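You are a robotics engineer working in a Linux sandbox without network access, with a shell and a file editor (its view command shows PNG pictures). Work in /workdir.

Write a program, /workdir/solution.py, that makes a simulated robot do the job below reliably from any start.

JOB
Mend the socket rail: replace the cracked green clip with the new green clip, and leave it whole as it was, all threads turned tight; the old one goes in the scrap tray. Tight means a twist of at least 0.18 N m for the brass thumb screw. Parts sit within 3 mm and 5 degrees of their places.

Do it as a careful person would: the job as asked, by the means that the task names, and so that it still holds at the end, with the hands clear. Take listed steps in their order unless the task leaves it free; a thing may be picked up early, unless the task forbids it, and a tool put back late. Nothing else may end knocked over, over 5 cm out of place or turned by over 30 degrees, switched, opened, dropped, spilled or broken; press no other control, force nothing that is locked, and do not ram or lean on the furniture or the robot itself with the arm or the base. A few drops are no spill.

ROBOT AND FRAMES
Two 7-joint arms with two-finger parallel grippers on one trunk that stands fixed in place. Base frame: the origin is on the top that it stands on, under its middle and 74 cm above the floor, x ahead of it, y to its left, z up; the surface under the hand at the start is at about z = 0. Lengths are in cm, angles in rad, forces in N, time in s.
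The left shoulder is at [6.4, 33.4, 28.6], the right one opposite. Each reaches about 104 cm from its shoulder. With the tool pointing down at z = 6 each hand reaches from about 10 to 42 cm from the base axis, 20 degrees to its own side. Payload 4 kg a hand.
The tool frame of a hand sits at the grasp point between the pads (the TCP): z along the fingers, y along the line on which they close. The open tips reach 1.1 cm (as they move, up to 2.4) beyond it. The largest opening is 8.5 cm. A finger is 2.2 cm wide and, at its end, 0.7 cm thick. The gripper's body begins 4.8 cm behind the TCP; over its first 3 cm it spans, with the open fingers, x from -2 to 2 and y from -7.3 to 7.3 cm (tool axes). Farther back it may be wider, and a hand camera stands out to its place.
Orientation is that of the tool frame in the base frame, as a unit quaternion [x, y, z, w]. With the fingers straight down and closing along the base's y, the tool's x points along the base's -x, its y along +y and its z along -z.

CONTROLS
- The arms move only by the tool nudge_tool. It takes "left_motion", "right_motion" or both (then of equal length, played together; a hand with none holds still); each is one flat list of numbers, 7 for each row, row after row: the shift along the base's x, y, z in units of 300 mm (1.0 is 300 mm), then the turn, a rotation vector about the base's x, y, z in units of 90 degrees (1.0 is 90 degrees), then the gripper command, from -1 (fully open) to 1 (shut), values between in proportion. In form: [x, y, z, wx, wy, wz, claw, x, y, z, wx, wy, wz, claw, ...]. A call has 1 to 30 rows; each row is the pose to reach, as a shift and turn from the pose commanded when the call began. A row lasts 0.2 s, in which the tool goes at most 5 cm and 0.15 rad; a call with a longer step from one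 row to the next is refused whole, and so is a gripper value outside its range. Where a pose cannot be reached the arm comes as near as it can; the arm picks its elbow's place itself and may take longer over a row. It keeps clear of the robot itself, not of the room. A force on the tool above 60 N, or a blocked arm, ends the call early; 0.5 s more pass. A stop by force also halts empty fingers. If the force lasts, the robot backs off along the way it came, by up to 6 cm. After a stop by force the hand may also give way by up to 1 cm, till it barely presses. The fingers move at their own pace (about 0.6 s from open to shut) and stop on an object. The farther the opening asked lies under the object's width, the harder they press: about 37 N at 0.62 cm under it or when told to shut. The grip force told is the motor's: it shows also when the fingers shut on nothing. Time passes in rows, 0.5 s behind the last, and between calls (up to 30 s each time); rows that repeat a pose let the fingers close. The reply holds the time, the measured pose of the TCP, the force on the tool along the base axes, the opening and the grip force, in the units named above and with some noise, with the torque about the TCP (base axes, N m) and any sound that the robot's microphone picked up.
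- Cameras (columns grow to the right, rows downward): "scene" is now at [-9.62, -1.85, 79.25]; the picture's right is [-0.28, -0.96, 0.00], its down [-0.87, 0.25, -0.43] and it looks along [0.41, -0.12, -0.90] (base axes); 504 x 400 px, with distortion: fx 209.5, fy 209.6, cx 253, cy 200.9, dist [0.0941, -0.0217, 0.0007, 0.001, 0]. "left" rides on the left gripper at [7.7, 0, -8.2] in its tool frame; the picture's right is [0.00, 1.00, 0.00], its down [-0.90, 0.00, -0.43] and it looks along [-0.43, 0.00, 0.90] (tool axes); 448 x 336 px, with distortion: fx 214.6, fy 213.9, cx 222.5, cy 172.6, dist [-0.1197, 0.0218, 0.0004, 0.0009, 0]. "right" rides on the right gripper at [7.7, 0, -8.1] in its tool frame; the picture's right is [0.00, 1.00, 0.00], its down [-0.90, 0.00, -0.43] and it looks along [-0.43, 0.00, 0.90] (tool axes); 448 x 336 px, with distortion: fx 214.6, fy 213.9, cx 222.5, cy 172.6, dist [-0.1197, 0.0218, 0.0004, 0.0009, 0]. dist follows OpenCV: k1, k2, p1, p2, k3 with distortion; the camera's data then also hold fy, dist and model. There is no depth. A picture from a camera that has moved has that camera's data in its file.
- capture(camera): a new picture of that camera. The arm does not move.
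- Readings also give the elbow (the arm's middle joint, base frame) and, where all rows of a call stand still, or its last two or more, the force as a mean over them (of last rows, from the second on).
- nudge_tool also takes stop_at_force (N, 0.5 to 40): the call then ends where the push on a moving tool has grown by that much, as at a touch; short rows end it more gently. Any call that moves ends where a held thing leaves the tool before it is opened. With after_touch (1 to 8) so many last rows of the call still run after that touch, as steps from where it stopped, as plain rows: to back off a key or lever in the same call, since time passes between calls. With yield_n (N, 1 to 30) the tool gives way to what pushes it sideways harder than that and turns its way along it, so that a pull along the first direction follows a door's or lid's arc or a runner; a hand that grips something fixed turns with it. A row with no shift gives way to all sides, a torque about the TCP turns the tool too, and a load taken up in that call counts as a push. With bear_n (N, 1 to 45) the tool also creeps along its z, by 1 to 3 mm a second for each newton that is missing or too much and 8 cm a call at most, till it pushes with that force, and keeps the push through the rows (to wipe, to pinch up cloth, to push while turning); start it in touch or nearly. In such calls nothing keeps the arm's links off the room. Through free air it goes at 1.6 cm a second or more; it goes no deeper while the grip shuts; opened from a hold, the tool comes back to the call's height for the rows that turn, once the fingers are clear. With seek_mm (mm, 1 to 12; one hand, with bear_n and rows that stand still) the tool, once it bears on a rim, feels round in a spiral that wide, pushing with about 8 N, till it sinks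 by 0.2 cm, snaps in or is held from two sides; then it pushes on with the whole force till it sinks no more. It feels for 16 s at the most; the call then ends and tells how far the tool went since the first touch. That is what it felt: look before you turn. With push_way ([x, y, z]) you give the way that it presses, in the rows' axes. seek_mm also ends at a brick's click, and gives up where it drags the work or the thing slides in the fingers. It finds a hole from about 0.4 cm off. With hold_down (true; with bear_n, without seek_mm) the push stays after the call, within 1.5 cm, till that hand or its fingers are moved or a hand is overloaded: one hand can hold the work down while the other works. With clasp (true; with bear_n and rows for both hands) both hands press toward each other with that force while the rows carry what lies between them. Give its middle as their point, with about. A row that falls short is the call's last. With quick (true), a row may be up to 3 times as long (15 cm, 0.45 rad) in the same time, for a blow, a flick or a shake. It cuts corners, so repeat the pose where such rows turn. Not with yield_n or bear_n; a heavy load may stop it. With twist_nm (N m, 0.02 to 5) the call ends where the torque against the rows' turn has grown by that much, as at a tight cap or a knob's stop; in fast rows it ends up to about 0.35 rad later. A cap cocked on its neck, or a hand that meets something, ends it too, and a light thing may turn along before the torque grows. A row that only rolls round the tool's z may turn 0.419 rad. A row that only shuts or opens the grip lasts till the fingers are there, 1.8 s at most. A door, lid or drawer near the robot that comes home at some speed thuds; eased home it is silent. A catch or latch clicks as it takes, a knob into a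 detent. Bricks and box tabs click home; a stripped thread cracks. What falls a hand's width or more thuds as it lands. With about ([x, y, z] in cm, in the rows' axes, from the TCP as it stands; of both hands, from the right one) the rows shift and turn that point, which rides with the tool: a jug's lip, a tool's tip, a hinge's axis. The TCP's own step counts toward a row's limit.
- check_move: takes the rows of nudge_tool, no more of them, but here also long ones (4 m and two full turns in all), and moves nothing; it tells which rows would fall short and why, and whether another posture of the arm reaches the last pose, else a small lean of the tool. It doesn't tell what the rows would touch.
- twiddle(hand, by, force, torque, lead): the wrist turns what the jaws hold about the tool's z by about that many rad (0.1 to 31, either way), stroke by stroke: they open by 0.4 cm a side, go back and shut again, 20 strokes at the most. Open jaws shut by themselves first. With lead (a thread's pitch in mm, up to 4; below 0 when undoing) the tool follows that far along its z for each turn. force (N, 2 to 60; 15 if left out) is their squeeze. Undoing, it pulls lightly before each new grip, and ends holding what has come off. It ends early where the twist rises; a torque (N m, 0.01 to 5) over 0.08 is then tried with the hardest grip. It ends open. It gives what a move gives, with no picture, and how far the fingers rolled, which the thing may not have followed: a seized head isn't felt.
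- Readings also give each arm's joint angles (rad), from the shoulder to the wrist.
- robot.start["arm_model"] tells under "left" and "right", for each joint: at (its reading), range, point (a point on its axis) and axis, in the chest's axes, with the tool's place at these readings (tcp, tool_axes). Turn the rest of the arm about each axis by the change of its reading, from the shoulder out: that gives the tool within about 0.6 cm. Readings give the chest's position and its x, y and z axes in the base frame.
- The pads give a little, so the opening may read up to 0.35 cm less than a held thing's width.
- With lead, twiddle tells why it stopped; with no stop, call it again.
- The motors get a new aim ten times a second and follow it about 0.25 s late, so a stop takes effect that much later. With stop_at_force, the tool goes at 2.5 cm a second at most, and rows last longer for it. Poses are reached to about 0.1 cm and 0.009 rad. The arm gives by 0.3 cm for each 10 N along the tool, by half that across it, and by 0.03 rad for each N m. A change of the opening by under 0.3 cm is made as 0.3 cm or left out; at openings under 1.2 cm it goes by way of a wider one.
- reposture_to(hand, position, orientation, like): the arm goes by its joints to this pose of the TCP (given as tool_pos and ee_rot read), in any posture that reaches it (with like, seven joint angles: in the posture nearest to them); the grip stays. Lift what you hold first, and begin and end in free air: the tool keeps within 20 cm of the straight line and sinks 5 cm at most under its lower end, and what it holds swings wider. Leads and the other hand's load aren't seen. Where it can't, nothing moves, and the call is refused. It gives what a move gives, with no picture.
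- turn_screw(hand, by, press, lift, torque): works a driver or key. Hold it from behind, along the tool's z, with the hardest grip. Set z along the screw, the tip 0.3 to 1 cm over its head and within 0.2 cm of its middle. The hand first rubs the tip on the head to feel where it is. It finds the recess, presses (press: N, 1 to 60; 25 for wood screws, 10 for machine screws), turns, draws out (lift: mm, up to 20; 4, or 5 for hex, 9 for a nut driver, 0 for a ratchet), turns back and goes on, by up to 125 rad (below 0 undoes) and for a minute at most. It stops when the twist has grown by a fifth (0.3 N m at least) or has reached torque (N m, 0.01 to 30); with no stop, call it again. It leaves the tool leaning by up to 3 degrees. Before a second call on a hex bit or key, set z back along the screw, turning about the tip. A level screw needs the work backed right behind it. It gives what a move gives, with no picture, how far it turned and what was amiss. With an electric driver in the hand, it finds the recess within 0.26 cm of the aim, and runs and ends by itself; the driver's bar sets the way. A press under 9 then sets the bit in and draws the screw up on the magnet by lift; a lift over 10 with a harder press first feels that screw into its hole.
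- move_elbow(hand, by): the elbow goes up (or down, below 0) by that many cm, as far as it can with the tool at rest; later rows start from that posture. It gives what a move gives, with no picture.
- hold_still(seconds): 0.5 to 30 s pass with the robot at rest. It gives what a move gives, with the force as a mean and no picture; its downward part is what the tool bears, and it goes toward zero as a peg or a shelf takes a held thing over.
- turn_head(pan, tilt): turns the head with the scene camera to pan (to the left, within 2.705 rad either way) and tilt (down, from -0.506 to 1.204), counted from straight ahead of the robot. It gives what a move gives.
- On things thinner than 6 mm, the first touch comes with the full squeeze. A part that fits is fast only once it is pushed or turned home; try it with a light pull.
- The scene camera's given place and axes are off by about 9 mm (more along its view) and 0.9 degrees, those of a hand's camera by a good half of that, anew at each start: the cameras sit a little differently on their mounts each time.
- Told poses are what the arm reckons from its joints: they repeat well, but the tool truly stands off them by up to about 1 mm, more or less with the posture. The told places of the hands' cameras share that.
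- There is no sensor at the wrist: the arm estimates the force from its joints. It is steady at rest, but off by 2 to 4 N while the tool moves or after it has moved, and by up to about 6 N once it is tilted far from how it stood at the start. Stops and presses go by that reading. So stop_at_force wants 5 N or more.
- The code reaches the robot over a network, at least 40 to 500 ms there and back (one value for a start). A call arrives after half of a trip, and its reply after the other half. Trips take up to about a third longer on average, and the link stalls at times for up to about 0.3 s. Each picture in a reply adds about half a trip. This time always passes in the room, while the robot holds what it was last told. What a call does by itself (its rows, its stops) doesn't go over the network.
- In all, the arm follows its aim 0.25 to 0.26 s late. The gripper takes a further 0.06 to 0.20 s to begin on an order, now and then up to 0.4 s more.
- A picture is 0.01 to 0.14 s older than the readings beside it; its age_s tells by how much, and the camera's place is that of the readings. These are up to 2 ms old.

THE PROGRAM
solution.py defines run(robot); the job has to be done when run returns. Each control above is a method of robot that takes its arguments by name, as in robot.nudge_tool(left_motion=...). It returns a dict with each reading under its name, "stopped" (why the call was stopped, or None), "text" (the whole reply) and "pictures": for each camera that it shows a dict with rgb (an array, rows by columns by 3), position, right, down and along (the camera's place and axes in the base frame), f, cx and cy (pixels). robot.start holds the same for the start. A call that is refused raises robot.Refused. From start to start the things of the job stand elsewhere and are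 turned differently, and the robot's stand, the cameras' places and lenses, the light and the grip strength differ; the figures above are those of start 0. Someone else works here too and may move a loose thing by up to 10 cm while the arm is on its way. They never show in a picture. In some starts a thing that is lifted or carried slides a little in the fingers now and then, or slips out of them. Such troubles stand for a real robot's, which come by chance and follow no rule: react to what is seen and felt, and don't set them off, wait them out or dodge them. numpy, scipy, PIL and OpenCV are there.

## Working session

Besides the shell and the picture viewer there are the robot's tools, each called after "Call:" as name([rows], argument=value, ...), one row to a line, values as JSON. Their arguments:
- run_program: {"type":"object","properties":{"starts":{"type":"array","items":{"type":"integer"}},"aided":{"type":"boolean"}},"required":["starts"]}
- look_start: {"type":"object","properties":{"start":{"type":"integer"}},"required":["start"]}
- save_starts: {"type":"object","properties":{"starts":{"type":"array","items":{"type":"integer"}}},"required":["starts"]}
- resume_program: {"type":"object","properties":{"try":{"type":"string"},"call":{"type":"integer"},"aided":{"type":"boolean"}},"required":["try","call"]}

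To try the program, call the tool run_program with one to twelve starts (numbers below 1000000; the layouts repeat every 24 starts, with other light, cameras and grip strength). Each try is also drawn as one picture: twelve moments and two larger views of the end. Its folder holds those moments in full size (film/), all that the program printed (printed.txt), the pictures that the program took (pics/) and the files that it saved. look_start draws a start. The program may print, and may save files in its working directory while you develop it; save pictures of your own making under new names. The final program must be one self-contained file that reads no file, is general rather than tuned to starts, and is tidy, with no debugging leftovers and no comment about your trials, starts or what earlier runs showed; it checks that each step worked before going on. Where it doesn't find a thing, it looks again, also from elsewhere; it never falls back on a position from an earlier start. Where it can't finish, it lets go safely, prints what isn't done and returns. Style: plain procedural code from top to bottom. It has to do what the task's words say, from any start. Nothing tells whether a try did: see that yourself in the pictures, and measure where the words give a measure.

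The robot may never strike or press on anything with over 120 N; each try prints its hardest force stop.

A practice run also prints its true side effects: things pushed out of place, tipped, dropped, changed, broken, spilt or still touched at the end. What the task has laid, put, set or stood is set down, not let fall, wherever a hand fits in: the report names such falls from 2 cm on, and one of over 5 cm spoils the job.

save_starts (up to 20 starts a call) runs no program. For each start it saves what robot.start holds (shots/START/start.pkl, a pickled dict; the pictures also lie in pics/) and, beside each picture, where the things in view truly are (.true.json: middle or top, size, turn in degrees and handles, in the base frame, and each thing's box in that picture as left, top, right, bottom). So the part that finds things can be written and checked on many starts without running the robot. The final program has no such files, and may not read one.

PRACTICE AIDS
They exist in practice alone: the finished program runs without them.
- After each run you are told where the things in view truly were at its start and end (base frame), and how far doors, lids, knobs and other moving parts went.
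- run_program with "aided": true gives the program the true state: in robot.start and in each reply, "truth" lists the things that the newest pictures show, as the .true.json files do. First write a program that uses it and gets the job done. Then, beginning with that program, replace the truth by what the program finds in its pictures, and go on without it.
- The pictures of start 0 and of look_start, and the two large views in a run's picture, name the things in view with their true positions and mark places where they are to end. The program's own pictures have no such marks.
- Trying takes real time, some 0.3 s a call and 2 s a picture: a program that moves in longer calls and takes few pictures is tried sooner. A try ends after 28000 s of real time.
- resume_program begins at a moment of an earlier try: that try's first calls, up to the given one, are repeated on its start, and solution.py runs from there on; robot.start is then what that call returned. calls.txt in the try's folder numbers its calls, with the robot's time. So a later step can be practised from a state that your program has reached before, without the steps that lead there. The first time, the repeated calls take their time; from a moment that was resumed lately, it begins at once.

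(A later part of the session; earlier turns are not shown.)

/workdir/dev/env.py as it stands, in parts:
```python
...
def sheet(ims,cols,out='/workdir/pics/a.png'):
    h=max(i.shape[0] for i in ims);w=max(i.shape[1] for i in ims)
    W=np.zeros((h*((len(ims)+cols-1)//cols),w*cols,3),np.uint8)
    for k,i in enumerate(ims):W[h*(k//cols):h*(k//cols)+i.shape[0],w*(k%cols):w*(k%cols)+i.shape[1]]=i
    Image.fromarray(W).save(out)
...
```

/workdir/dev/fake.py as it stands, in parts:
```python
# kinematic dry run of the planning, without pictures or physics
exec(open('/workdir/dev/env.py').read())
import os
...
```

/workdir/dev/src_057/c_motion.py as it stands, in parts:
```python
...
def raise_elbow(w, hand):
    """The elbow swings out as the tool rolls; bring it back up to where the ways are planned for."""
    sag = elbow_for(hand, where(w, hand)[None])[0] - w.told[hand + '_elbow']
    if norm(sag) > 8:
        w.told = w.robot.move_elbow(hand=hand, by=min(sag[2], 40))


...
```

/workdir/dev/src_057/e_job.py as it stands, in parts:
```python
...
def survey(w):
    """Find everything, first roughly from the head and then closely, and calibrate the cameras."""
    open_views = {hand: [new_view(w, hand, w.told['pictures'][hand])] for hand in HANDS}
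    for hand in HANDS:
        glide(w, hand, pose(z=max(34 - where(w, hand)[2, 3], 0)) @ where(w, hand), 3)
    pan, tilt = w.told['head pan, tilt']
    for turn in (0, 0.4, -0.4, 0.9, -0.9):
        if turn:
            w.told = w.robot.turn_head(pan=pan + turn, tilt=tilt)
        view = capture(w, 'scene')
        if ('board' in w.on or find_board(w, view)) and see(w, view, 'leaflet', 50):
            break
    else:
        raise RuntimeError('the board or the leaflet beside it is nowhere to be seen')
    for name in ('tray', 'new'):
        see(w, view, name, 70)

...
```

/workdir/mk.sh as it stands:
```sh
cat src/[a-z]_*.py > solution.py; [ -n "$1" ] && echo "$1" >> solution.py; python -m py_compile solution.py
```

Call:
run_program(starts=[584,585,586,587,588,589,590,591,592,593,594,595])

```text
start 584: the program ran to its end; ended at 818 s after 253 calls; force stops 0; side effects: none; picture: runs/058_start584/film.png
truly, at the start (base frame, cm): socket rail board middle [30.0, 39.8, 1.9], turned -90.0 degrees; red clip middle [30.2, 55.9, 3.6], turned -90.0 degrees; red-banded socket middle [30.2, 55.9, 5.6], turned -90.0 degrees; white clip middle [30.1, 52.1, 3.6], turned -90.0 degrees; white-banded socket middle [30.1, 52.1, 5.6], turned -90.0 degrees; yellow clip middle [30.1, 48.3, 3.6], turned -90.0 degrees; yellow-banded socket middle [30.1, 48.3, 5.6], turned -90.0 degrees; green clip middle [5.9, 43.8, 1.4], turned -110.0 degrees; green-banded socket middle [30.1, 44.4, 5.6], turned -90.0 degrees; orange clip middle [30.0, 40.6, 3.6], turned -90.0 degrees; orange-banded socket middle [30.0, 40.6, 5.6], turned -90.0 degrees; blue clip middle [30.0, 36.8, 3.6], turned -90.0 degrees; blue-banded socket middle [30.0, 36.8, 5.6],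 turned -90.0 degrees; end stop middle [30.0, 32.4, 3.0], turned -90.0 degrees; brass thumb screw middle [29.9, 31.3, 3.8], turned -90.0 degrees; cracked green clip middle [30.1, 44.4, 3.6], turned -90.0 degrees
truly, at the end (base frame, cm): socket rail board middle [30.1, 39.7, 1.9], turned -90.0 degrees; red clip middle [30.2, 55.8, 3.6], turned -90.0 degrees; red-banded socket middle [30.2, 55.8, 5.6], turned -90.0 degrees; white clip middle [30.1, 52.0, 3.6], turned -90.0 degrees; white-banded socket middle [30.1, 52.0, 5.6], turned -90.0 degrees; yellow clip middle [30.1, 48.2, 3.6], turned -90.0 degrees; yellow-banded socket middle [30.1, 48.2, 5.6], turned -90.0 degrees; green clip middle [30.1, 44.4, 3.6], turned -90.0 degrees; green-banded socket middle [30.1, 44.4, 5.6], turned -91.0 degrees; orange clip middle [30.1, 40.6, 3.6], turned -91.0 degrees; orange-banded socket middle [30.0, 40.6, 5.6], turned -90.0 degrees; blue clip middle [30.0, 36.7, 3.6], turned -91.0 degrees; blue-banded socket middle [30.0, 36.7, 5.6], turned -90.0 degrees; end stop middle [30.1, 32.3, 3.0], turned -91.0 degrees; brass thumb screw middle [30.0, 31.2, 3.8], turned 13.0 degrees; cracked green clip middle [15.0, -13.2, 1.8], turned 30.0 degrees
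The socket rail is mended.

start 585: the program ran to its end; ended at 816 s after 253 calls; force stops 0; side effects: none; picture: runs/058_start585/film.png
truly, at the start (base frame, cm): socket rail board middle [43.7, 34.0, 1.9], turned -129.0 degrees; red clip middle [53.9, 46.5, 3.6], turned -129.0 degrees; red-banded socket middle [53.9, 46.5, 5.6], turned -129.0 degrees; white clip middle [51.5, 43.5, 3.6], turned -129.0 degrees; white-banded socket middle [51.5, 43.5, 5.6], turned -129.0 degrees; yellow clip middle [49.1, 40.6, 3.6], turned -129.0 degrees; yellow-banded socket middle [49.1, 40.6, 5.6], turned -129.0 degrees; green clip middle [35.7, 48.2, 1.4], turned -137.0 degrees; green-banded socket middle [46.7, 37.6, 5.6], turned -129.0 degrees; orange clip middle [44.3, 34.7, 3.6], turned -129.0 degrees; orange-banded socket middle [44.3, 34.7, 5.6], turned -129.0 degrees; blue clip middle [41.9, 31.7, 3.6], turned -129.0 degrees; blue-banded socket middle [41.9, 31.7, 5.6], turned -129.0 degrees; end stop middle [39.0, 28.3, 3.0], turned -129.0 degrees; brass thumb screw middle [38.4, 27.4, 3.8], turned -129.0 degrees; cracked green clip middle [46.7, 37.6, 3.6], turned -129.0 degrees
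truly, at the end (base frame, cm): socket rail board middle [43.8, 33.9, 1.9], turned -129.0 degrees; red clip middle [53.9, 46.4, 3.6], turned -129.0 degrees; red-banded socket middle [53.9, 46.4, 5.6], turned -129.0 degrees; white clip middle [51.5, 43.5, 3.6], turned -129.0 degrees; white-banded socket middle [51.5, 43.5, 5.6], turned -129.0 degrees; yellow clip middle [49.1, 40.5, 3.6], turned -129.0 degrees; yellow-banded socket middle [49.1, 40.5, 5.6], turned -129.0 degrees; green clip middle [46.7, 37.6, 3.6], turned -129.0 degrees; green-banded socket middle [46.6, 37.7, 5.6], turned -130.0 degrees; orange clip middle [44.3, 34.7, 3.6], turned -129.0 degrees; orange-banded socket middle [44.3, 34.7, 5.6], turned -128.0 degrees; blue clip middle [41.9, 31.7, 3.6], turned -129.0 degrees; blue-banded socket middle [41.9, 31.7, 5.6], turned -129.0 degrees; end stop middle [39.0, 28.1, 3.0], turned -128.0 degrees; brass thumb screw middle [38.4, 27.3, 3.8], turned -18.0 degrees; cracked green clip middle [17.1, 16.2, 1.8], turned -45.0 degrees
The socket rail is mended.

start 586: the program ran to its end; ended at 989 s after 343 calls; force stops 0; side effects: none; picture: runs/058_start586/film.png
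truly, at the start (base frame, cm): socket rail board middle [30.8, -28.1, 1.9], turned -29.0 degrees; red clip middle [16.7, -20.3, 3.6], turned -29.0 degrees; red-banded socket middle [16.7, -20.3, 5.6], turned -29.0 degrees; white clip middle [20.1, -22.1, 3.6], turned -29.0 degrees; white-banded socket middle [20.1, -22.1, 5.6], turned -29.0 degrees; yellow clip middle [23.4, -24.0, 3.6], turned -29.0 degrees; yellow-banded socket middle [23.4, -24.0, 5.6], turned -29.0 degrees; green clip middle [1.9, -19.6, 1.4], turned -38.0 degrees; green-banded socket middle [26.7, -25.8, 5.6], turned -29.0 degrees; orange clip middle [30.1, -27.6, 3.6], turned -29.0 degrees; orange-banded socket middle [30.1, -27.6, 5.6], turned -29.0 degrees; blue clip middle [33.4, -29.5, 3.6], turned -29.0 degrees; blue-banded socket middle [33.4, -29.5, 5.6], turned -29.0 degrees; end stop middle [37.3, -31.6, 3.0], turned -29.0 degrees; brass thumb screw middle [38.3, -32.2, 3.8], turned -29.0 degrees; cracked green clip middle [26.7, -25.8, 3.6], turned -29.0 degrees
truly, at the end (base frame, cm): socket rail board middle [30.8, -28.1, 1.9], turned -29.0 degrees; red clip middle [16.8, -20.2, 3.6], turned -29.0 degrees; red-banded socket middle [16.8, -20.1, 5.6], turned -29.0 degrees; white clip middle [20.1, -22.0, 3.6], turned -29.0 degrees; white-banded socket middle [20.1, -22.0, 5.6], turned -30.0 degrees; yellow clip middle [23.4, -23.9, 3.6], turned -29.0 degrees; yellow-banded socket middle [23.4, -23.9, 5.6], turned -29.0 degrees; green clip middle [26.8, -25.7, 3.6], turned -29.0 degrees; green-banded socket middle [26.8, -25.7, 5.6], turned -28.0 degrees; orange clip middle [30.1, -27.6, 3.6], turned -29.0 degrees; orange-banded socket middle [30.1, -27.6, 5.6], turned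 -29.0 degrees; blue-banded socket middle [33.5, -29.5, 5.6], turned -29.0 degrees; end stop middle [37.3, -31.7, 3.0], turned -29.0 degrees; brass thumb screw middle [38.2, -32.2, 3.8], turned 113.0 degrees; cracked green clip middle [48.6, -55.1, 1.8], turned -45.0 degrees; scrap tray top [48.4, -54.8, 0.4], turned -45.0 degrees
The socket rail is mended.

start 587: the program ran to its end; ended at 835 s after 291 calls; force stops 0; side effects: none; picture: runs/058_start587/film.png
truly, at the start (base frame, cm): socket rail board middle [28.9, -18.9, 1.9], turned -65.0 degrees; red clip middle [22.2, -4.3, 3.6], turned -65.0 degrees; red-banded socket middle [22.2, -4.3, 5.6], turned -65.0 degrees; white clip middle [23.8, -7.7, 3.6], turned -65.0 degrees; white-banded socket middle [23.8, -7.7, 5.6], turned -65.0 degrees; yellow clip middle [25.4, -11.2, 3.6], turned -65.0 degrees; yellow-banded socket middle [25.4, -11.2, 5.6], turned -65.0 degrees; green clip middle [-8.0, -17.2, 1.4], turned -72.0 degrees; green-banded socket middle [27.0, -14.7, 5.6], turned -65.0 degrees; orange clip middle [28.6, -18.1, 3.6], turned -65.0 degrees; orange-banded socket middle [28.6, -18.1, 5.6], turned -65.0 degrees; blue clip middle [30.2, -21.6, 3.6], turned -65.0 degrees; blue-banded socket middle [30.2, -21.6, 5.6], turned -65.0 degrees; end stop middle [32.0, -25.6, 3.0], turned -65.0 degrees; brass thumb screw middle [32.5, -26.6, 3.8], turned -65.0 degrees; cracked green clip middle [27.0, -14.7, 3.6], turned -65.0 degrees
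truly, at the end (base frame, cm): socket rail board middle [28.9, -19.0, 1.9], turned -65.0 degrees; red clip middle [22.2, -4.3, 3.6], turned -65.0 degrees; red-banded socket middle [22.2, -4.3, 5.6], turned -65.0 degrees; white clip middle [23.8, -7.8, 3.6], turned -65.0 degrees; white-banded socket middle [23.8, -7.8, 5.6], turned -65.0 degrees; yellow clip middle [25.4, -11.2, 3.6], turned -65.0 degrees; yellow-banded socket middle [25.4, -11.2, 5.6], turned -65.0 degrees; green clip middle [27.0, -14.7, 3.6], turned -65.0 degrees; green-banded socket middle [27.0, -14.8, 5.6], turned -66.0 degrees; orange clip middle [28.6, -18.2, 3.6], turned -65.0 degrees; orange-banded socket middle [28.6, -18.2, 5.6], turned -64.0 degrees; blue clip middle [30.2, -21.7, 3.6], turned -65.0 degrees; blue-banded socket middle [30.2, -21.7, 5.6], turned -66.0 degrees; end stop middle [32.1, -25.7, 3.0], turned -66.0 degrees; brass thumb screw middle [32.5, -26.7, 3.8], turned 49.0 degrees; cracked green clip middle [41.6, -47.9, 1.8], turned -45.0 degrees
The socket rail is mended.

start 588: the program ran to its end; ended at 925 s after 293 calls; force stops 0; side effects: none; picture: runs/058_start588/film.png
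truly, at the start (base frame, cm): socket rail board middle [27.7, -26.8, 1.9], turned -76.0 degrees; red clip middle [23.8, -11.2, 3.6], turned -76.0 degrees; red-banded socket middle [23.8, -11.2, 5.6], turned -76.0 degrees; white clip middle [24.7, -14.8, 3.6], turned -76.0 degrees; white-banded socket middle [24.7, -14.8, 5.6], turned -76.0 degrees; yellow clip middle [25.6, -18.5, 3.6], turned -76.0 degrees; yellow-banded socket middle [25.6, -18.5, 5.6], turned -76.0 degrees; green clip middle [6.4, -9.0, 1.4], turned -67.0 degrees; green-banded socket middle [26.6, -22.2, 5.6], turned -76.0 degrees; orange clip middle [27.5, -25.9, 3.6], turned -76.0 degrees; orange-banded socket middle [27.5, -25.9, 5.6], turned -76.0 degrees; blue clip middle [28.5, -29.6, 3.6], turned -76.0 degrees; blue-banded socket middle [28.5, -29.6, 5.6], turned -76.0 degrees; end stop middle [29.6, -33.9, 3.0], turned -76.0 degrees; brass thumb screw middle [29.8, -35.0, 3.8], turned -76.0 degrees; cracked green clip middle [26.6, -22.2, 3.6], turned -76.0 degrees
truly, at the end (base frame, cm): socket rail board middle [27.4, -27.0, 1.9], turned -76.0 degrees; red clip middle [23.5, -11.4, 3.6], turned -76.0 degrees; red-banded socket middle [23.5, -11.3, 5.6], turned -76.0 degrees; white clip middle [24.4, -15.0, 3.6], turned -76.0 degrees; white-banded socket middle [24.4, -15.0, 5.6], turned -76.0 degrees; yellow clip middle [25.4, -18.7, 3.6], turned -76.0 degrees; yellow-banded socket middle [25.4, -18.7, 5.6], turned -76.0 degrees; green clip middle [26.3, -22.4, 3.6], turned -76.0 degrees; green-banded socket middle [26.2, -22.4, 5.6], turned -77.0 degrees; orange clip middle [27.2, -26.1, 3.6], turned -76.0 degrees; orange-banded socket middle [27.2, -26.1, 5.6], turned -76.0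 degrees; blue clip middle [28.1, -29.8, 3.6], turned -76.0 degrees; blue-banded socket middle [28.2, -29.8, 5.6], turned -76.0 degrees; end stop middle [29.2, -34.1, 3.0], turned -75.0 degrees; brass thumb screw middle [29.5, -35.2, 3.8], turned 79.0 degrees; cracked green clip middle [48.7, -54.9, 1.8], turned -45.0 degrees
The socket rail is mended.

start 589: the program ran to its end; ended at 854 s after 252 calls; force stops 0; side effects: none; picture: runs/058_start589/film.png
truly, at the start (base frame, cm): socket rail board middle [35.4, 30.0, 1.9], turned -120.0 degrees; red clip middle [43.3, 44.0, 3.6], turned -120.0 degrees; red-banded socket middle [43.3, 44.0, 5.6], turned -120.0 degrees; white clip middle [41.4, 40.7, 3.6], turned -120.0 degrees; white-banded socket middle [41.4, 40.7, 5.6], turned -120.0 degrees; yellow clip middle [39.5, 37.4, 3.6], turned -120.0 degrees; yellow-banded socket middle [39.5, 37.4, 5.6], turned -120.0 degrees; green clip middle [22.6, 43.7, 1.4], turned -90.0 degrees; green-banded socket middle [37.7, 34.1, 5.6], turned -120.0 degrees; orange clip middle [35.8, 30.8, 3.6], turned -120.0 degrees; orange-banded socket middle [35.8, 30.8, 5.6], turned -120.0 degrees; blue clip middle [33.9, 27.5, 3.6], turned -120.0 degrees; blue-banded socket middle [33.9, 27.5, 5.6], turned -120.0 degrees; end stop middle [31.7, 23.6, 3.0], turned -120.0 degrees; brass thumb screw middle [31.2, 22.6, 3.8], turned -120.0 degrees; cracked green clip middle [37.7, 34.1, 3.6], turned -120.0 degrees
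truly, at the end (base frame, cm): socket rail board middle [35.0, 30.2, 1.9], turned -121.0 degrees; red clip middle [43.2, 44.0, 3.6], turned -121.0 degrees; red-banded socket middle [43.1, 44.0, 5.6], turned -121.0 degrees; white clip middle [41.3, 40.8, 3.6], turned -121.0 degrees; white-banded socket middle [41.2, 40.8, 5.6], turned -121.0 degrees; yellow clip middle [39.3, 37.5, 3.6], turned -121.0 degrees; yellow-banded socket middle [39.3, 37.5, 5.6], turned -121.0 degrees; green clip middle [37.3, 34.2, 3.6], turned -120.0 degrees; green-banded socket middle [37.3, 34.3, 5.6], turned -120.0 degrees; orange clip middle [35.4, 31.0, 3.6], turned -120.0 degrees; orange-banded socket middle [35.5, 30.9, 5.6], turned -120.0 degrees; blue clip middle [33.5, 27.6, 3.6], turned -120.0 degrees; blue-banded socket middle [33.6, 27.6, 5.6], turned -121.0 degrees; end stop middle [31.2, 23.8, 3.0], turned -121.0 degrees; brass thumb screw middle [30.7, 22.9, 3.8], turned 29.0 degrees; cracked green clip middle [14.3, 10.0, 1.8], turned -72.0 degrees
The socket rail is mended.

start 590: the program ran to its end; ended at 914 s after 289 calls; force stops 0; side effects: none; picture: runs/058_start590/film.png
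truly, at the start (base frame, cm): socket rail board middle [26.2, 20.0, 1.9], turned -115.0 degrees; red clip middle [32.9, 34.6, 3.6], turned -115.0 degrees; red-banded socket middle [32.9, 34.6, 5.6], turned -115.0 degrees; white clip middle [31.3, 31.1, 3.6], turned -115.0 degrees; white-banded socket middle [31.3, 31.1, 5.6], turned -115.0 degrees; yellow clip middle [29.7, 27.7, 3.6], turned -115.0 degrees; yellow-banded socket middle [29.7, 27.7, 5.6], turned -115.0 degrees; green-banded socket middle [28.1, 24.2, 5.6], turned -115.0 degrees; orange clip middle [26.5, 20.8, 3.6], turned -115.0 degrees; orange-banded socket middle [26.5, 20.8, 5.6], turned -115.0 degrees; blue clip middle [24.9, 17.3, 3.6], turned -115.0 degrees; blue-banded socket middle [24.9, 17.3, 5.6], turned -115.0 degrees; end stop middle [23.1, 13.3, 3.0], turned -115.0 degrees; brass thumb screw middle [22.6, 12.3, 3.8], turned -115.0 degrees; cracked green clip middle [28.1, 24.2, 3.6], turned -115.0 degrees; scrap tray top [15.5, -13.0, 0.4], turned -90.0 degrees
truly, at the end (base frame, cm): socket rail board middle [26.0, 20.1, 1.9], turned -115.0 degrees; red clip middle [32.9, 34.6, 3.6], turned -115.0 degrees; red-banded socket middle [32.9, 34.6, 5.6], turned -115.0 degrees; white clip middle [31.2, 31.2, 3.6], turned -115.0 degrees; white-banded socket middle [31.2, 31.2, 5.6], turned -115.0 degrees; yellow clip middle [29.6, 27.7, 3.6], turned -115.0 degrees; yellow-banded socket middle [29.6, 27.7, 5.6], turned -115.0 degrees; green clip middle [28.0, 24.3, 3.6], turned -115.0 degrees; green-banded socket middle [27.9, 24.4, 5.6], turned -116.0 degrees; orange clip middle [26.3, 20.9, 3.6], turned -115.0 degrees; orange-banded socket middle [26.3, 20.9, 5.6], turned -115.0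 degrees; blue clip middle [24.7, 17.4, 3.6], turned -115.0 degrees; blue-banded socket middle [24.8, 17.4, 5.6], turned -115.0 degrees; end stop middle [22.8, 13.3, 3.0], turned -115.0 degrees; brass thumb screw middle [22.3, 12.4, 3.8], turned 34.0 degrees; cracked green clip middle [15.1, -12.9, 1.8], turned -29.0 degrees
The socket rail is mended.

start 591: the program ran to its end; ended at 813 s after 265 calls; force stops 0; side effects: none; picture: runs/058_start591/film.png
truly, at the start (base frame, cm): socket rail board middle [23.3, 12.4, 1.9], turned -98.0 degrees; red clip middle [25.5, 28.4, 3.6], turned -98.0 degrees; red-banded socket middle [25.5, 28.4, 5.6], turned -98.0 degrees; white clip middle [25.0, 24.6, 3.6], turned -98.0 degrees; white-banded socket middle [25.0, 24.6, 5.6], turned -98.0 degrees; yellow clip middle [24.5, 20.8, 3.6], turned -98.0 degrees; yellow-banded socket middle [24.5, 20.8, 5.6], turned -98.0 degrees; green clip middle [8.5, 10.0, 1.4], turned -85.0 degrees; green-banded socket middle [23.9, 17.1, 5.6], turned -98.0 degrees; orange clip middle [23.4, 13.3, 3.6], turned -98.0 degrees; orange-banded socket middle [23.4, 13.3, 5.6], turned -98.0 degrees; blue clip middle [22.9, 9.5, 3.6], turned -98.0 degrees; blue-banded socket middle [22.9, 9.5, 5.6], turned -98.0 degrees; end stop middle [22.2, 5.1, 3.0], turned -98.0 degrees; brass thumb screw middle [22.1, 4.0, 3.8], turned -98.0 degrees; cracked green clip middle [23.9, 17.1, 3.6], turned -98.0 degrees
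truly, at the end (base frame, cm): socket rail board middle [23.0, 12.5, 1.9], turned -98.0 degrees; red clip middle [25.3, 28.4, 3.6], turned -98.0 degrees; red-banded socket middle [25.3, 28.4, 5.6], turned -101.0 degrees; white clip middle [24.7, 24.7, 3.6], turned -98.0 degrees; white-banded socket middle [24.7, 24.6, 5.6], turned -99.0 degrees; yellow clip middle [24.2, 20.9, 3.6], turned -98.0 degrees; yellow-banded socket middle [24.1, 20.9, 5.6], turned -99.0 degrees; green clip middle [23.7, 17.1, 3.6], turned -98.0 degrees; green-banded socket middle [23.6, 17.1, 5.6], turned -98.0 degrees; orange clip middle [23.1, 13.4, 3.6], turned -98.0 degrees; orange-banded socket middle [23.1, 13.4, 5.6], turned -99.0 degrees; blue clip middle [22.6, 9.6, 3.6], turned -98.0 degrees; blue-banded socket middle [22.5, 9.6, 5.6], turned -98.0 degrees; end stop middle [21.8, 5.2, 3.0], turned -101.0 degrees; brass thumb screw middle [21.7, 4.1, 3.8], turned 80.0 degrees; cracked green clip middle [16.0, -16.7, 1.8], turned -15.0 degrees
The socket rail is mended.

start 592: the program ran to its end; ended at 1001 s after 394 calls; force stops 0; side effects: none; picture: runs/058_start592/film.png
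truly, at the start (base frame, cm): socket rail board middle [42.0, 34.4, 1.9], turned -133.0 degrees; red clip middle [52.9, 46.2, 3.6], turned -133.0 degrees; red-banded socket middle [52.9, 46.2, 5.6], turned -133.0 degrees; white clip middle [50.3, 43.4, 3.6], turned -133.0 degrees; white-banded socket middle [50.3, 43.4, 5.6], turned -133.0 degrees; yellow clip middle [47.7, 40.6, 3.6], turned -133.0 degrees; yellow-banded socket middle [47.7, 40.6, 5.6], turned -133.0 degrees; green clip middle [33.6, 51.3, 1.4], turned -142.0 degrees; green-banded socket middle [45.1, 37.8, 5.6], turned -133.0 degrees; orange clip middle [42.5, 35.0, 3.6], turned -133.0 degrees; orange-banded socket middle [42.5, 35.0, 5.6], turned -133.0 degrees; blue clip middle [40.0, 32.2, 3.6], turned -133.0 degrees; blue-banded socket middle [40.0, 32.2, 5.6], turned -133.0 degrees; end stop middle [36.9, 28.9, 3.0], turned -133.0 degrees; brass thumb screw middle [36.2, 28.1, 3.8], turned -133.0 degrees; cracked green clip middle [45.1, 37.8, 3.6], turned -133.0 degrees
truly, at the end (base frame, cm): socket rail board middle [41.9, 34.3, 1.9], turned -133.0 degrees; red clip middle [52.8, 46.1, 3.6], turned -133.0 degrees; red-banded socket middle [52.9, 46.2, 5.6], turned -133.0 degrees; white clip middle [50.3, 43.3, 3.6], turned -133.0 degrees; white-banded socket middle [50.3, 43.4, 5.6], turned -133.0 degrees; yellow clip middle [47.7, 40.6, 3.6], turned -133.0 degrees; yellow-banded socket middle [47.7, 40.6, 5.6], turned -133.0 degrees; green clip middle [45.1, 37.8, 3.6], turned -133.0 degrees; green-banded socket middle [45.1, 37.8, 5.6], turned -133.0 degrees; orange clip middle [42.5, 35.0, 3.6], turned -133.0 degrees; orange-banded socket middle [42.5, 35.1, 5.6], turned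 -133.0 degrees; blue clip middle [39.9, 32.2, 3.6], turned -133.0 degrees; blue-banded socket middle [39.9, 32.3, 5.6], turned -134.0 degrees; end stop middle [36.8, 29.0, 3.0], turned -134.0 degrees; brass thumb screw middle [36.1, 28.1, 3.8], turned -17.0 degrees; cracked green clip middle [17.6, 18.9, 1.8], turned -143.0 degrees
The socket rail is mended.

start 593: the program ran to its end; ended at 819 s after 267 calls; force stops 0; side effects: none; picture: runs/058_start593/film.png
truly, at the start (base frame, cm): socket rail board middle [27.6, -26.2, 1.9], turned -14.0 degrees; red clip middle [11.9, -22.4, 3.6], turned -14.0 degrees; red-banded socket middle [11.9, -22.4, 5.6], turned -14.0 degrees; white clip middle [15.6, -23.3, 3.6], turned -14.0 degrees; white-banded socket middle [15.6, -23.3, 5.6], turned -14.0 degrees; yellow clip middle [19.3, -24.2, 3.6], turned -14.0 degrees; yellow-banded socket middle [19.3, -24.2, 5.6], turned -14.0 degrees; green clip middle [-1.3, -11.5, 1.4], turned -32.0 degrees; green-banded socket middle [23.0, -25.1, 5.6], turned -14.0 degrees; orange clip middle [26.7, -26.0, 3.6], turned -14.0 degrees; orange-banded socket middle [26.7, -26.0, 5.6], turned -14.0 degrees; blue clip middle [30.4, -26.9, 3.6], turned -14.0 degrees; blue-banded socket middle [30.4, -26.9, 5.6], turned -14.0 degrees; end stop middle [34.8, -28.0, 3.0], turned -14.0 degrees; brass thumb screw middle [35.8, -28.2, 3.8], turned -14.0 degrees; cracked green clip middle [23.0, -25.1, 3.6], turned -14.0 degrees
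truly, at the end (base frame, cm): socket rail board middle [27.6, -26.1, 1.9], turned -13.0 degrees; red clip middle [12.0, -22.4, 3.6], turned -13.0 degrees; red-banded socket middle [11.9, -22.4, 5.6], turned -13.0 degrees; white clip middle [15.7, -23.3, 3.6], turned -13.0 degrees; white-banded socket middle [15.7, -23.3, 5.6], turned -13.0 degrees; yellow clip middle [19.4, -24.1, 3.6], turned -13.0 degrees; yellow-banded socket middle [19.4, -24.1, 5.6], turned -13.0 degrees; green clip middle [23.1, -25.0, 3.6], turned -13.0 degrees; green-banded socket middle [23.0, -25.1, 5.6], turned -14.0 degrees; orange clip middle [26.8, -25.9, 3.6], turned -13.0 degrees; orange-banded socket middle [26.8, -25.9, 5.6], turned -13.0 degrees; blue clip middle [30.5, -26.8, 3.6], turned -14.0 degrees; blue-banded socket middle [30.5, -26.7, 5.6], turned -14.0 degrees; end stop middle [34.8, -27.7, 3.0], turned -14.0 degrees; brass thumb screw middle [35.9, -28.0, 3.8], turned 171.0 degrees; cracked green clip middle [48.8, -55.1, 1.8], turned -45.0 degrees
The socket rail is mended.

start 594: the program ran to its end; ended at 1043 s after 350 calls; force stops 0; side effects: none; picture: runs/058_start594/film.png
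truly, at the start (base frame, cm): socket rail board middle [25.6, 24.8, 1.9], turned -119.0 degrees; red clip middle [33.3, 38.9, 3.6], turned -119.0 degrees; red-banded socket middle [33.3, 38.9, 5.6], turned -119.0 degrees; white clip middle [31.5, 35.6, 3.6], turned -119.0 degrees; white-banded socket middle [31.5, 35.6, 5.6], turned -119.0 degrees; yellow clip middle [29.6, 32.3, 3.6], turned -119.0 degrees; yellow-banded socket middle [29.6, 32.3, 5.6], turned -119.0 degrees; green clip middle [21.9, 50.8, 1.4], turned -64.0 degrees; green-banded socket middle [27.8, 28.9, 5.6], turned -119.0 degrees; orange clip middle [26.0, 25.6, 3.6], turned -119.0 degrees; orange-banded socket middle [26.0, 25.6, 5.6], turned -119.0 degrees; blue clip middle [24.1, 22.3, 3.6], turned -119.0 degrees; blue-banded socket middle [24.1, 22.3, 5.6], turned -119.0 degrees; end stop middle [22.0, 18.4, 3.0], turned -119.0 degrees; brass thumb screw middle [21.5, 17.4, 3.8], turned -119.0 degrees; cracked green clip middle [27.8, 28.9, 3.6], turned -119.0 degrees
truly, at the end (base frame, cm): socket rail board middle [25.6, 24.9, 1.9], turned -119.0 degrees; red clip middle [33.3, 39.0, 3.6], turned -119.0 degrees; red-banded socket middle [33.3, 39.0, 5.6], turned -119.0 degrees; white clip middle [31.5, 35.6, 3.6], turned -119.0 degrees; white-banded socket middle [31.5, 35.6, 5.6], turned -119.0 degrees; yellow clip middle [29.7, 32.3, 3.6], turned -119.0 degrees; yellow-banded socket middle [29.7, 32.3, 5.6], turned -118.0 degrees; green clip middle [27.8, 29.0, 3.6], turned -119.0 degrees; green-banded socket middle [27.8, 29.0, 5.6], turned -118.0 degrees; orange clip middle [26.1, 25.6, 3.6], turned -119.0 degrees; orange-banded socket middle [26.0, 25.6, 5.6], turned -118.0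 degrees; blue clip middle [24.2, 22.3, 3.6], turned -119.0 degrees; blue-banded socket middle [24.2, 22.3, 5.6], turned -119.0 degrees; end stop middle [22.0, 18.4, 3.0], turned -118.0 degrees; brass thumb screw middle [21.5, 17.4, 3.8], turned 3.0 degrees; cracked green clip middle [15.2, -13.1, 1.8], turned -30.0 degrees
The socket rail is mended.

start 595: the program ran to its end; ended at 1071 s after 351 calls; force stops 0; side effects: none; picture: runs/058_start595/film.png
truly, at the start (base frame, cm): socket rail board middle [22.5, -32.8, 1.9], turned -41.0 degrees; red clip middle [10.4, -22.3, 3.6], turned -41.0 degrees; red-banded socket middle [10.4, -22.3, 5.6], turned -41.0 degrees; white clip middle [13.3, -24.8, 3.6], turned -41.0 degrees; white-banded socket middle [13.3, -24.8, 5.6], turned -41.0 degrees; yellow clip middle [16.1, -27.3, 3.6], turned -41.0 degrees; yellow-banded socket middle [16.1, -27.3, 5.6], turned -41.0 degrees; green clip middle [-3.5, -14.6, 1.4], turned -69.0 degrees; green-banded socket middle [19.0, -29.8, 5.6], turned -41.0 degrees; orange clip middle [21.9, -32.3, 3.6], turned -41.0 degrees; orange-banded socket middle [21.9, -32.3, 5.6], turned -41.0 degrees; blue clip middle [24.8, -34.8, 3.6], turned -41.0 degrees; blue-banded socket middle [24.8, -34.8, 5.6], turned -41.0 degrees; end stop middle [28.1, -37.7, 3.0], turned -41.0 degrees; brass thumb screw middle [28.9, -38.4, 3.8], turned -41.0 degrees; cracked green clip middle [19.0, -29.8, 3.6], turned -41.0 degrees
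truly, at the end (base frame, cm): socket rail board middle [22.5, -32.7, 1.9], turned -41.0 degrees; red clip middle [10.3, -22.2, 3.6], turned -41.0 degrees; red-banded socket middle [10.3, -22.2, 5.6], turned -41.0 degrees; white clip middle [13.2, -24.7, 3.6], turned -41.0 degrees; white-banded socket middle [13.2, -24.7, 5.6], turned -41.0 degrees; yellow clip middle [16.1, -27.1, 3.6], turned -41.0 degrees; yellow-banded socket middle [16.0, -27.2, 5.6], turned -41.0 degrees; green clip middle [18.9, -29.6, 3.6], turned -41.0 degrees; green-banded socket middle [18.9, -29.6, 5.6], turned -41.0 degrees; orange clip middle [21.8, -32.1, 3.6], turned -41.0 degrees; orange-banded socket middle [21.8, -32.1, 5.6], turned -42.0 degrees; blue clip middle [24.7, -34.6, 3.6], turned -41.0 degrees; blue-banded socket middle [24.7, -34.6, 5.6], turned -41.0 degrees; end stop middle [28.2, -37.6, 3.0], turned -40.0 degrees; brass thumb screw middle [28.9, -38.3, 3.8], turned 105.0 degrees; cracked green clip middle [48.7, -54.9, 1.8], turned -45.0 degrees
The socket rail is mended.
```

```bash
cd /workdir; for s in 585 586 592 594 595; do echo -n "$s "; awk '{print $4}' runs/058_start$s/calls.txt | sed 's/nudge_tool/n/;s/capture/C/;s/move_elbow/e/;s/twiddle/T/;s/turn_head/H/' | tr -d '\n'; echo; done; cat dev/pp.py; ls runs/058_start592/pics | grep -c png; ls runs/058_start592/pics | head -4
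```

```text
585 nnCnnnnCnnnnnCnCneCnnnnCnCnnCnCnnCnnnTnnTnnTnnTnnnnnnnnnCnCnnCnnnnnnnnnCnCnnnnnnnCnCnnnnnnnCnnnnnnCnnnnnnnCnnCnnnnnnnnnCnnCnnnnnnCnnnnCnnnnCnnnnnnnCnnnnCnnCnnnnnnCnnnCnnnnnCnnnnnnnCnnCnnnnnnnCnnCnnnnnnnCnnnnCnnnnnnCnnnnCCnnCnnnnnnnTnnTnnTnnTnTnnnnnCnCnn
586 nnCnnnnnCnnnneCnCnCnnCnCnnnnCnCnnnnneCnnnTnnTnnTnnTnnnnnnnnnnCnCnnnnCnnnnnnnnnCnnCnnnnnnnCnnCnnnnnnnCnnnnnnCnnnnnnnCnnnneCnnnnnnnnnnnCnnnnnnnCnnnnnnCnnnnCnnnCnnnnnnnCnnnnCnnCnnnnnnCnnnCnnenenCnnnnnnnCnCnnnnnnnCnnCnnnnnnnCnnnnCnnnnnnnnnnCnnCnnenneCnnCnnCnnnnnnnnnnnCnnCnnnnCnnCnnCnnnnnnCnnnnCCnCnnnnnCnnnCCnnCnnnnnnnTnnTnnTnnTnnTnTnnnnnnCnCnnnn
592 nnCnennnnnCnnnneCnCnCnnnnCnCnnnCnnCnnnCnnnTnTnnTnnTnnnnnnnenenCnCnnennenCnnnnnnnnnnCnnCnnnnnnnCnCnnnnnnnCnnnnnCnnnnnnnCnnCnnnnnnnnnCnnnCnnnnnnCnnnnnnnnnnnnnnnnnnnnnnnnnnnnCnnnnnnnnnnnnnnnnnnnnnnnnnnnCnnnnnnnnnnnnnnnnnnnnnnnnnnnnnnnnnnnnCnCnnCnnnCnnnnnnnnCnnnnnnCnnCnnnnnnCnnnnCnnnnCnnnnnnnCnnnnCnnnnnCnnnnnnCnnnCnCnnnnnnnCnnCnnnnnnnCnnCnnnnnnnCnnnnCnnnnnnCnnnnCCnnCnnnnnnnTnnTnnTnnTnTnnnnnCnCnn
594 nnCnnnnCnnnnnnnneCnCnCnnCnCnnnCnnnCnnnnnnnCnnnTnnTnnTnnTnnnnnnnnnnnCnCnnnCnnnnnnnnnCnnCnnnCnCnnnCnnnnnnnCnnCnnnnnnnCnCnnnnnnnCnnnnnneneneCnnnnnnnnnnnnnCnnenCnnnnnneCnnnCnnnnenCnnnnnnnneneneCnnnnCnnnnenennnnnCnnnnnnCnnnCnCnnnnnnnCnCnnnnnnnCnCnnnnnnnCnnnCnCnnnCnnnnnnnnnnnCnnCnnneCnnnnnnnnnnCnnnnnnnnnCnnnnnCnnnCCnnCnnnnnnnTnnTnneTnneTnnTnnnnnnnCnCnnnn
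595 nnCnnnnnnnCnnnnnnCnCnCnnCnCnnnnnCnCnnnnnnCnnnTnnTnnTnnTnnnnnnnnnenCneCnnnnCnnnnnnnnnnCnCnnnnnnnCnnCnnnnnnnCnnnnCnCnnnnCnnnnnnCnCnnnnnnnCnnnnCnCnnnCnnnnnnCnnnnCnnnCnnnnnnnnnnCnnnCnnnnnnCnnnnCnnnnCnnnnnnnnCnnnnCnnnnnCnnnnnnCnnnnCnnnnnCnnnnnCnCnnnCnCnnnnnCnnnnnnnCnnCnnnnCnCnnnnnCnCnnnCnnnnnnnCnnCnnnnnnnCnCnnnnnnCnnnCCnnCnnnnnnnTnnTnnTnnTnnTnnnnnnCnCnnn
# pp.py rundir first last : the program's own pictures as a sheet
import sys,glob,os,cv2,numpy as np
from PIL import Image
fs=[f for f in sorted(glob.glob('/workdir/runs/%s/pics/*.png'%sys.argv[1].replace('_','_start'))) if int(sys.argv[2])<=int(os.path.basename(f)[:3])<=int(sys.argv[3])]
sc=float(os.environ.get('SC',.75));ims=[]
for f in fs:
    im=cv2.resize(np.array(Image.open(f).convert('RGB')),(int(448*sc),int(336*sc)));cv2.putText(im,os.path.basename(f)[:5],(4,16),0,.55,(255,0,255),2);ims.append(im)
c=min(len(ims),int(3.8/sc));ims+=[0*ims[0]]*(-len(ims)%c)
Image.fromarray(np.vstack([np.hstack(ims[k:k+c]) for k in range(0,len(ims),c)])).save('/workdir/pics/a.png')
57
000_left.json
000_left.png
000_right.json
000_right.png
```

```bash
cd /workdir; python dev/pp.py 058_592 20 34
```

```text
(no output)
```

View /workdir/pics/a.png

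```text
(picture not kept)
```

```bash
cd /workdir; SC=0.9 python dev/pp.py 058_592 133 262
```

```text
(no output)
```

View /workdir/pics/a.png

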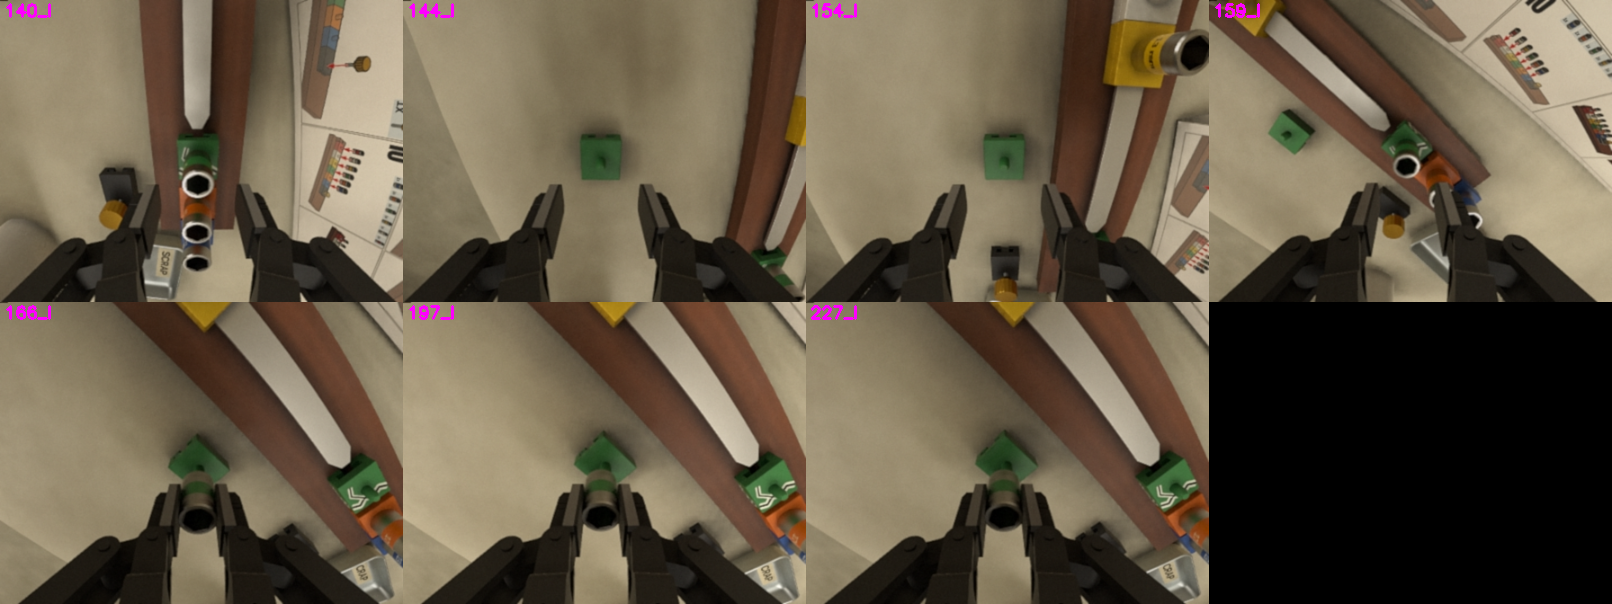

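```bash
cd /workdir; ls runs/058_start592/pics | grep png | tr '\n' ' ' | cut -c380-700; ls runs/058_start585/pics | grep png | tr '\n' ' ' | cut -c300-480; cat > /tmp/k.py <<'E'
exec(open('/workdir/dev/env.py').read())
import os
def g(run,lo,hi): return [f for f in sorted(glob.glob(f'runs/{run}/pics/*.png')) if lo<=int(os.path.basename(f)[:3])<=hi]
fs=g('058_start585',142,152)[:2]+g('058_start592',166,166)+g('058_start592',227,310)
ims=[]
for f in fs[:12]:
    im=cv2.resize(np.array(Image.open(f).convert('RGB'))[120:290,140:310],None,fx=2,fy=2,interpolation=cv2.INTER_CUBIC);cv2.putText(im,f[14:17]+' '+os.path.basename(f)[:5],(4,16),0,.55,(255,0,255),2);ims.append(im)
sheet(ims,4)
E
python /tmp/k.py; sed -n '138,182p' runs/058_start592/calls.txt | awk '{printf "%s:%s%s ",$1,$2,substr($4,1,1)}'
```

```text
_left.png 266_left.png 268_left.png 271_left.png 275_left.png 285_left.png 292_left.png 295_left.png 303_left.png 308_left.png 313_right.png 322_right.png 327_right.png 333_left.png 341_left.png 345_left.png 347_left.png 355_left.png 358_left.png 367_left.png 370_left.png 378_left.png 384_right.png 391_right.png 396_rig
png 127_left.png 131_left.png 141_left.png 145_left.png 152_left.png 158_left.png 163_right.png 172_right.png 177_right.png 180_right.png 188_right.png 192_right.png 198_left.png 20
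138:409.5n 139:411.9n 140:413.9n 141:416.4n 142:418.6n 143:418.8c 144:420.4n 145:422.3n 146:423.5n 147:424.6n 148:426.4n 149:427.6n 150:428.7n 151:430.6n 152:431.8n 153:432.9n 154:434.6n 155:435.9n 156:437.0n 157:438.7n 158:440.0n 159:441.0n 160:442.7n 161:444.0n 162:445.0n 163:446.6n 164:447.9n 165:448.9n 166:450.7n 167:452.0n 168:453.1n 169:454.8n 170:456.0n 171:457.7n 172:457.9c 173:460.1n 174:461.4n 175:462.4n 176:464.1n 177:465.4n 178:466.4n 179:468.1n 180:469.4n 181:470.4n 182:472.1n 
```

View /workdir/pics/a.png

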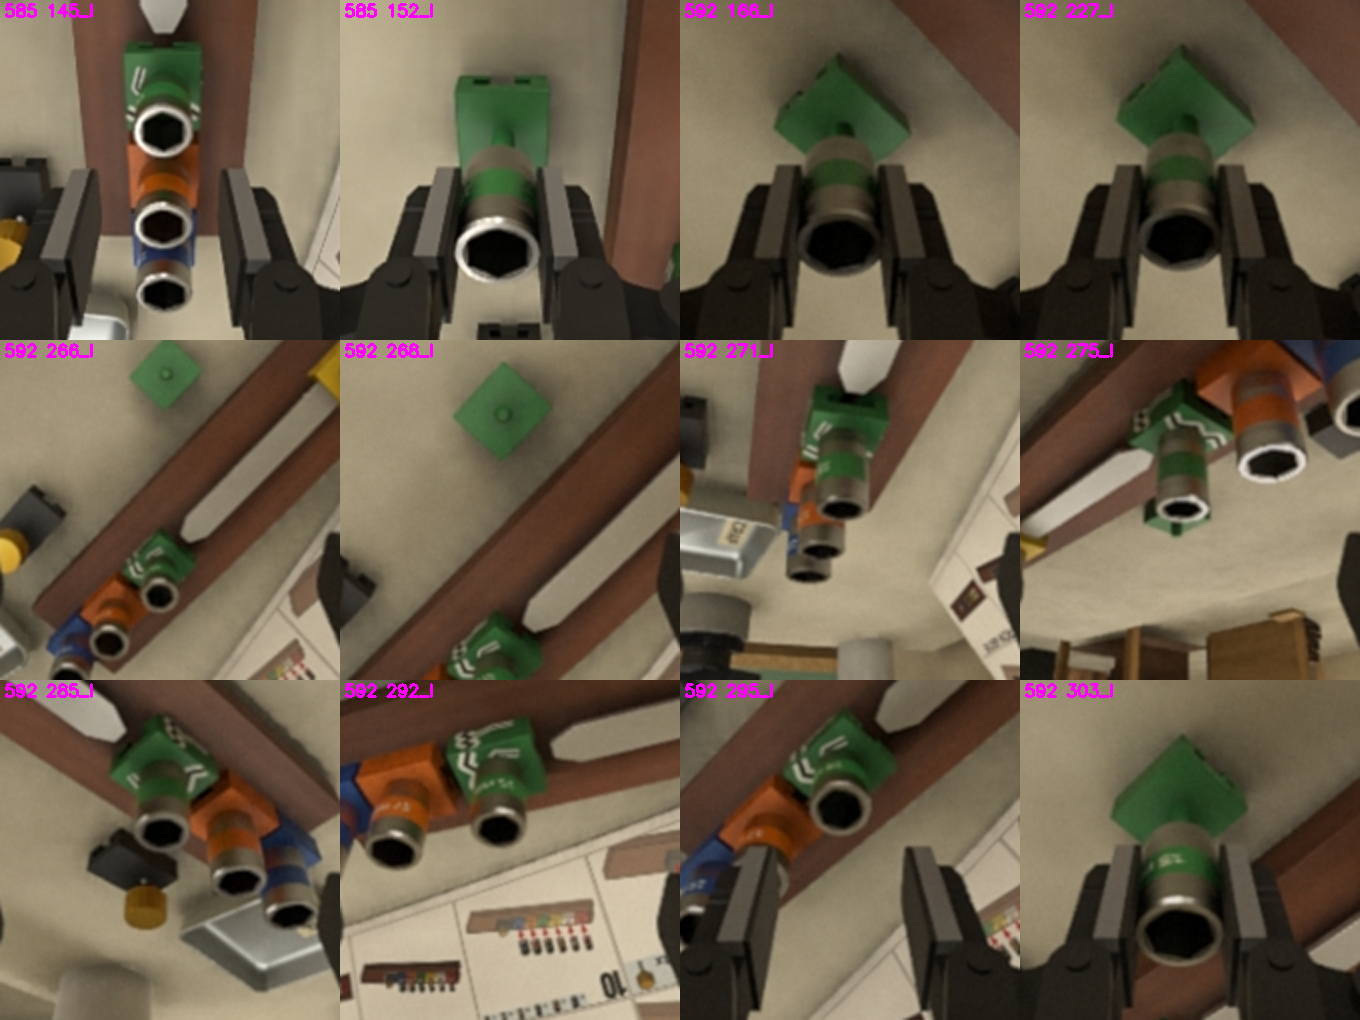

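```bash
cd /workdir; bash mk.sh
```

```text
(no output)
```

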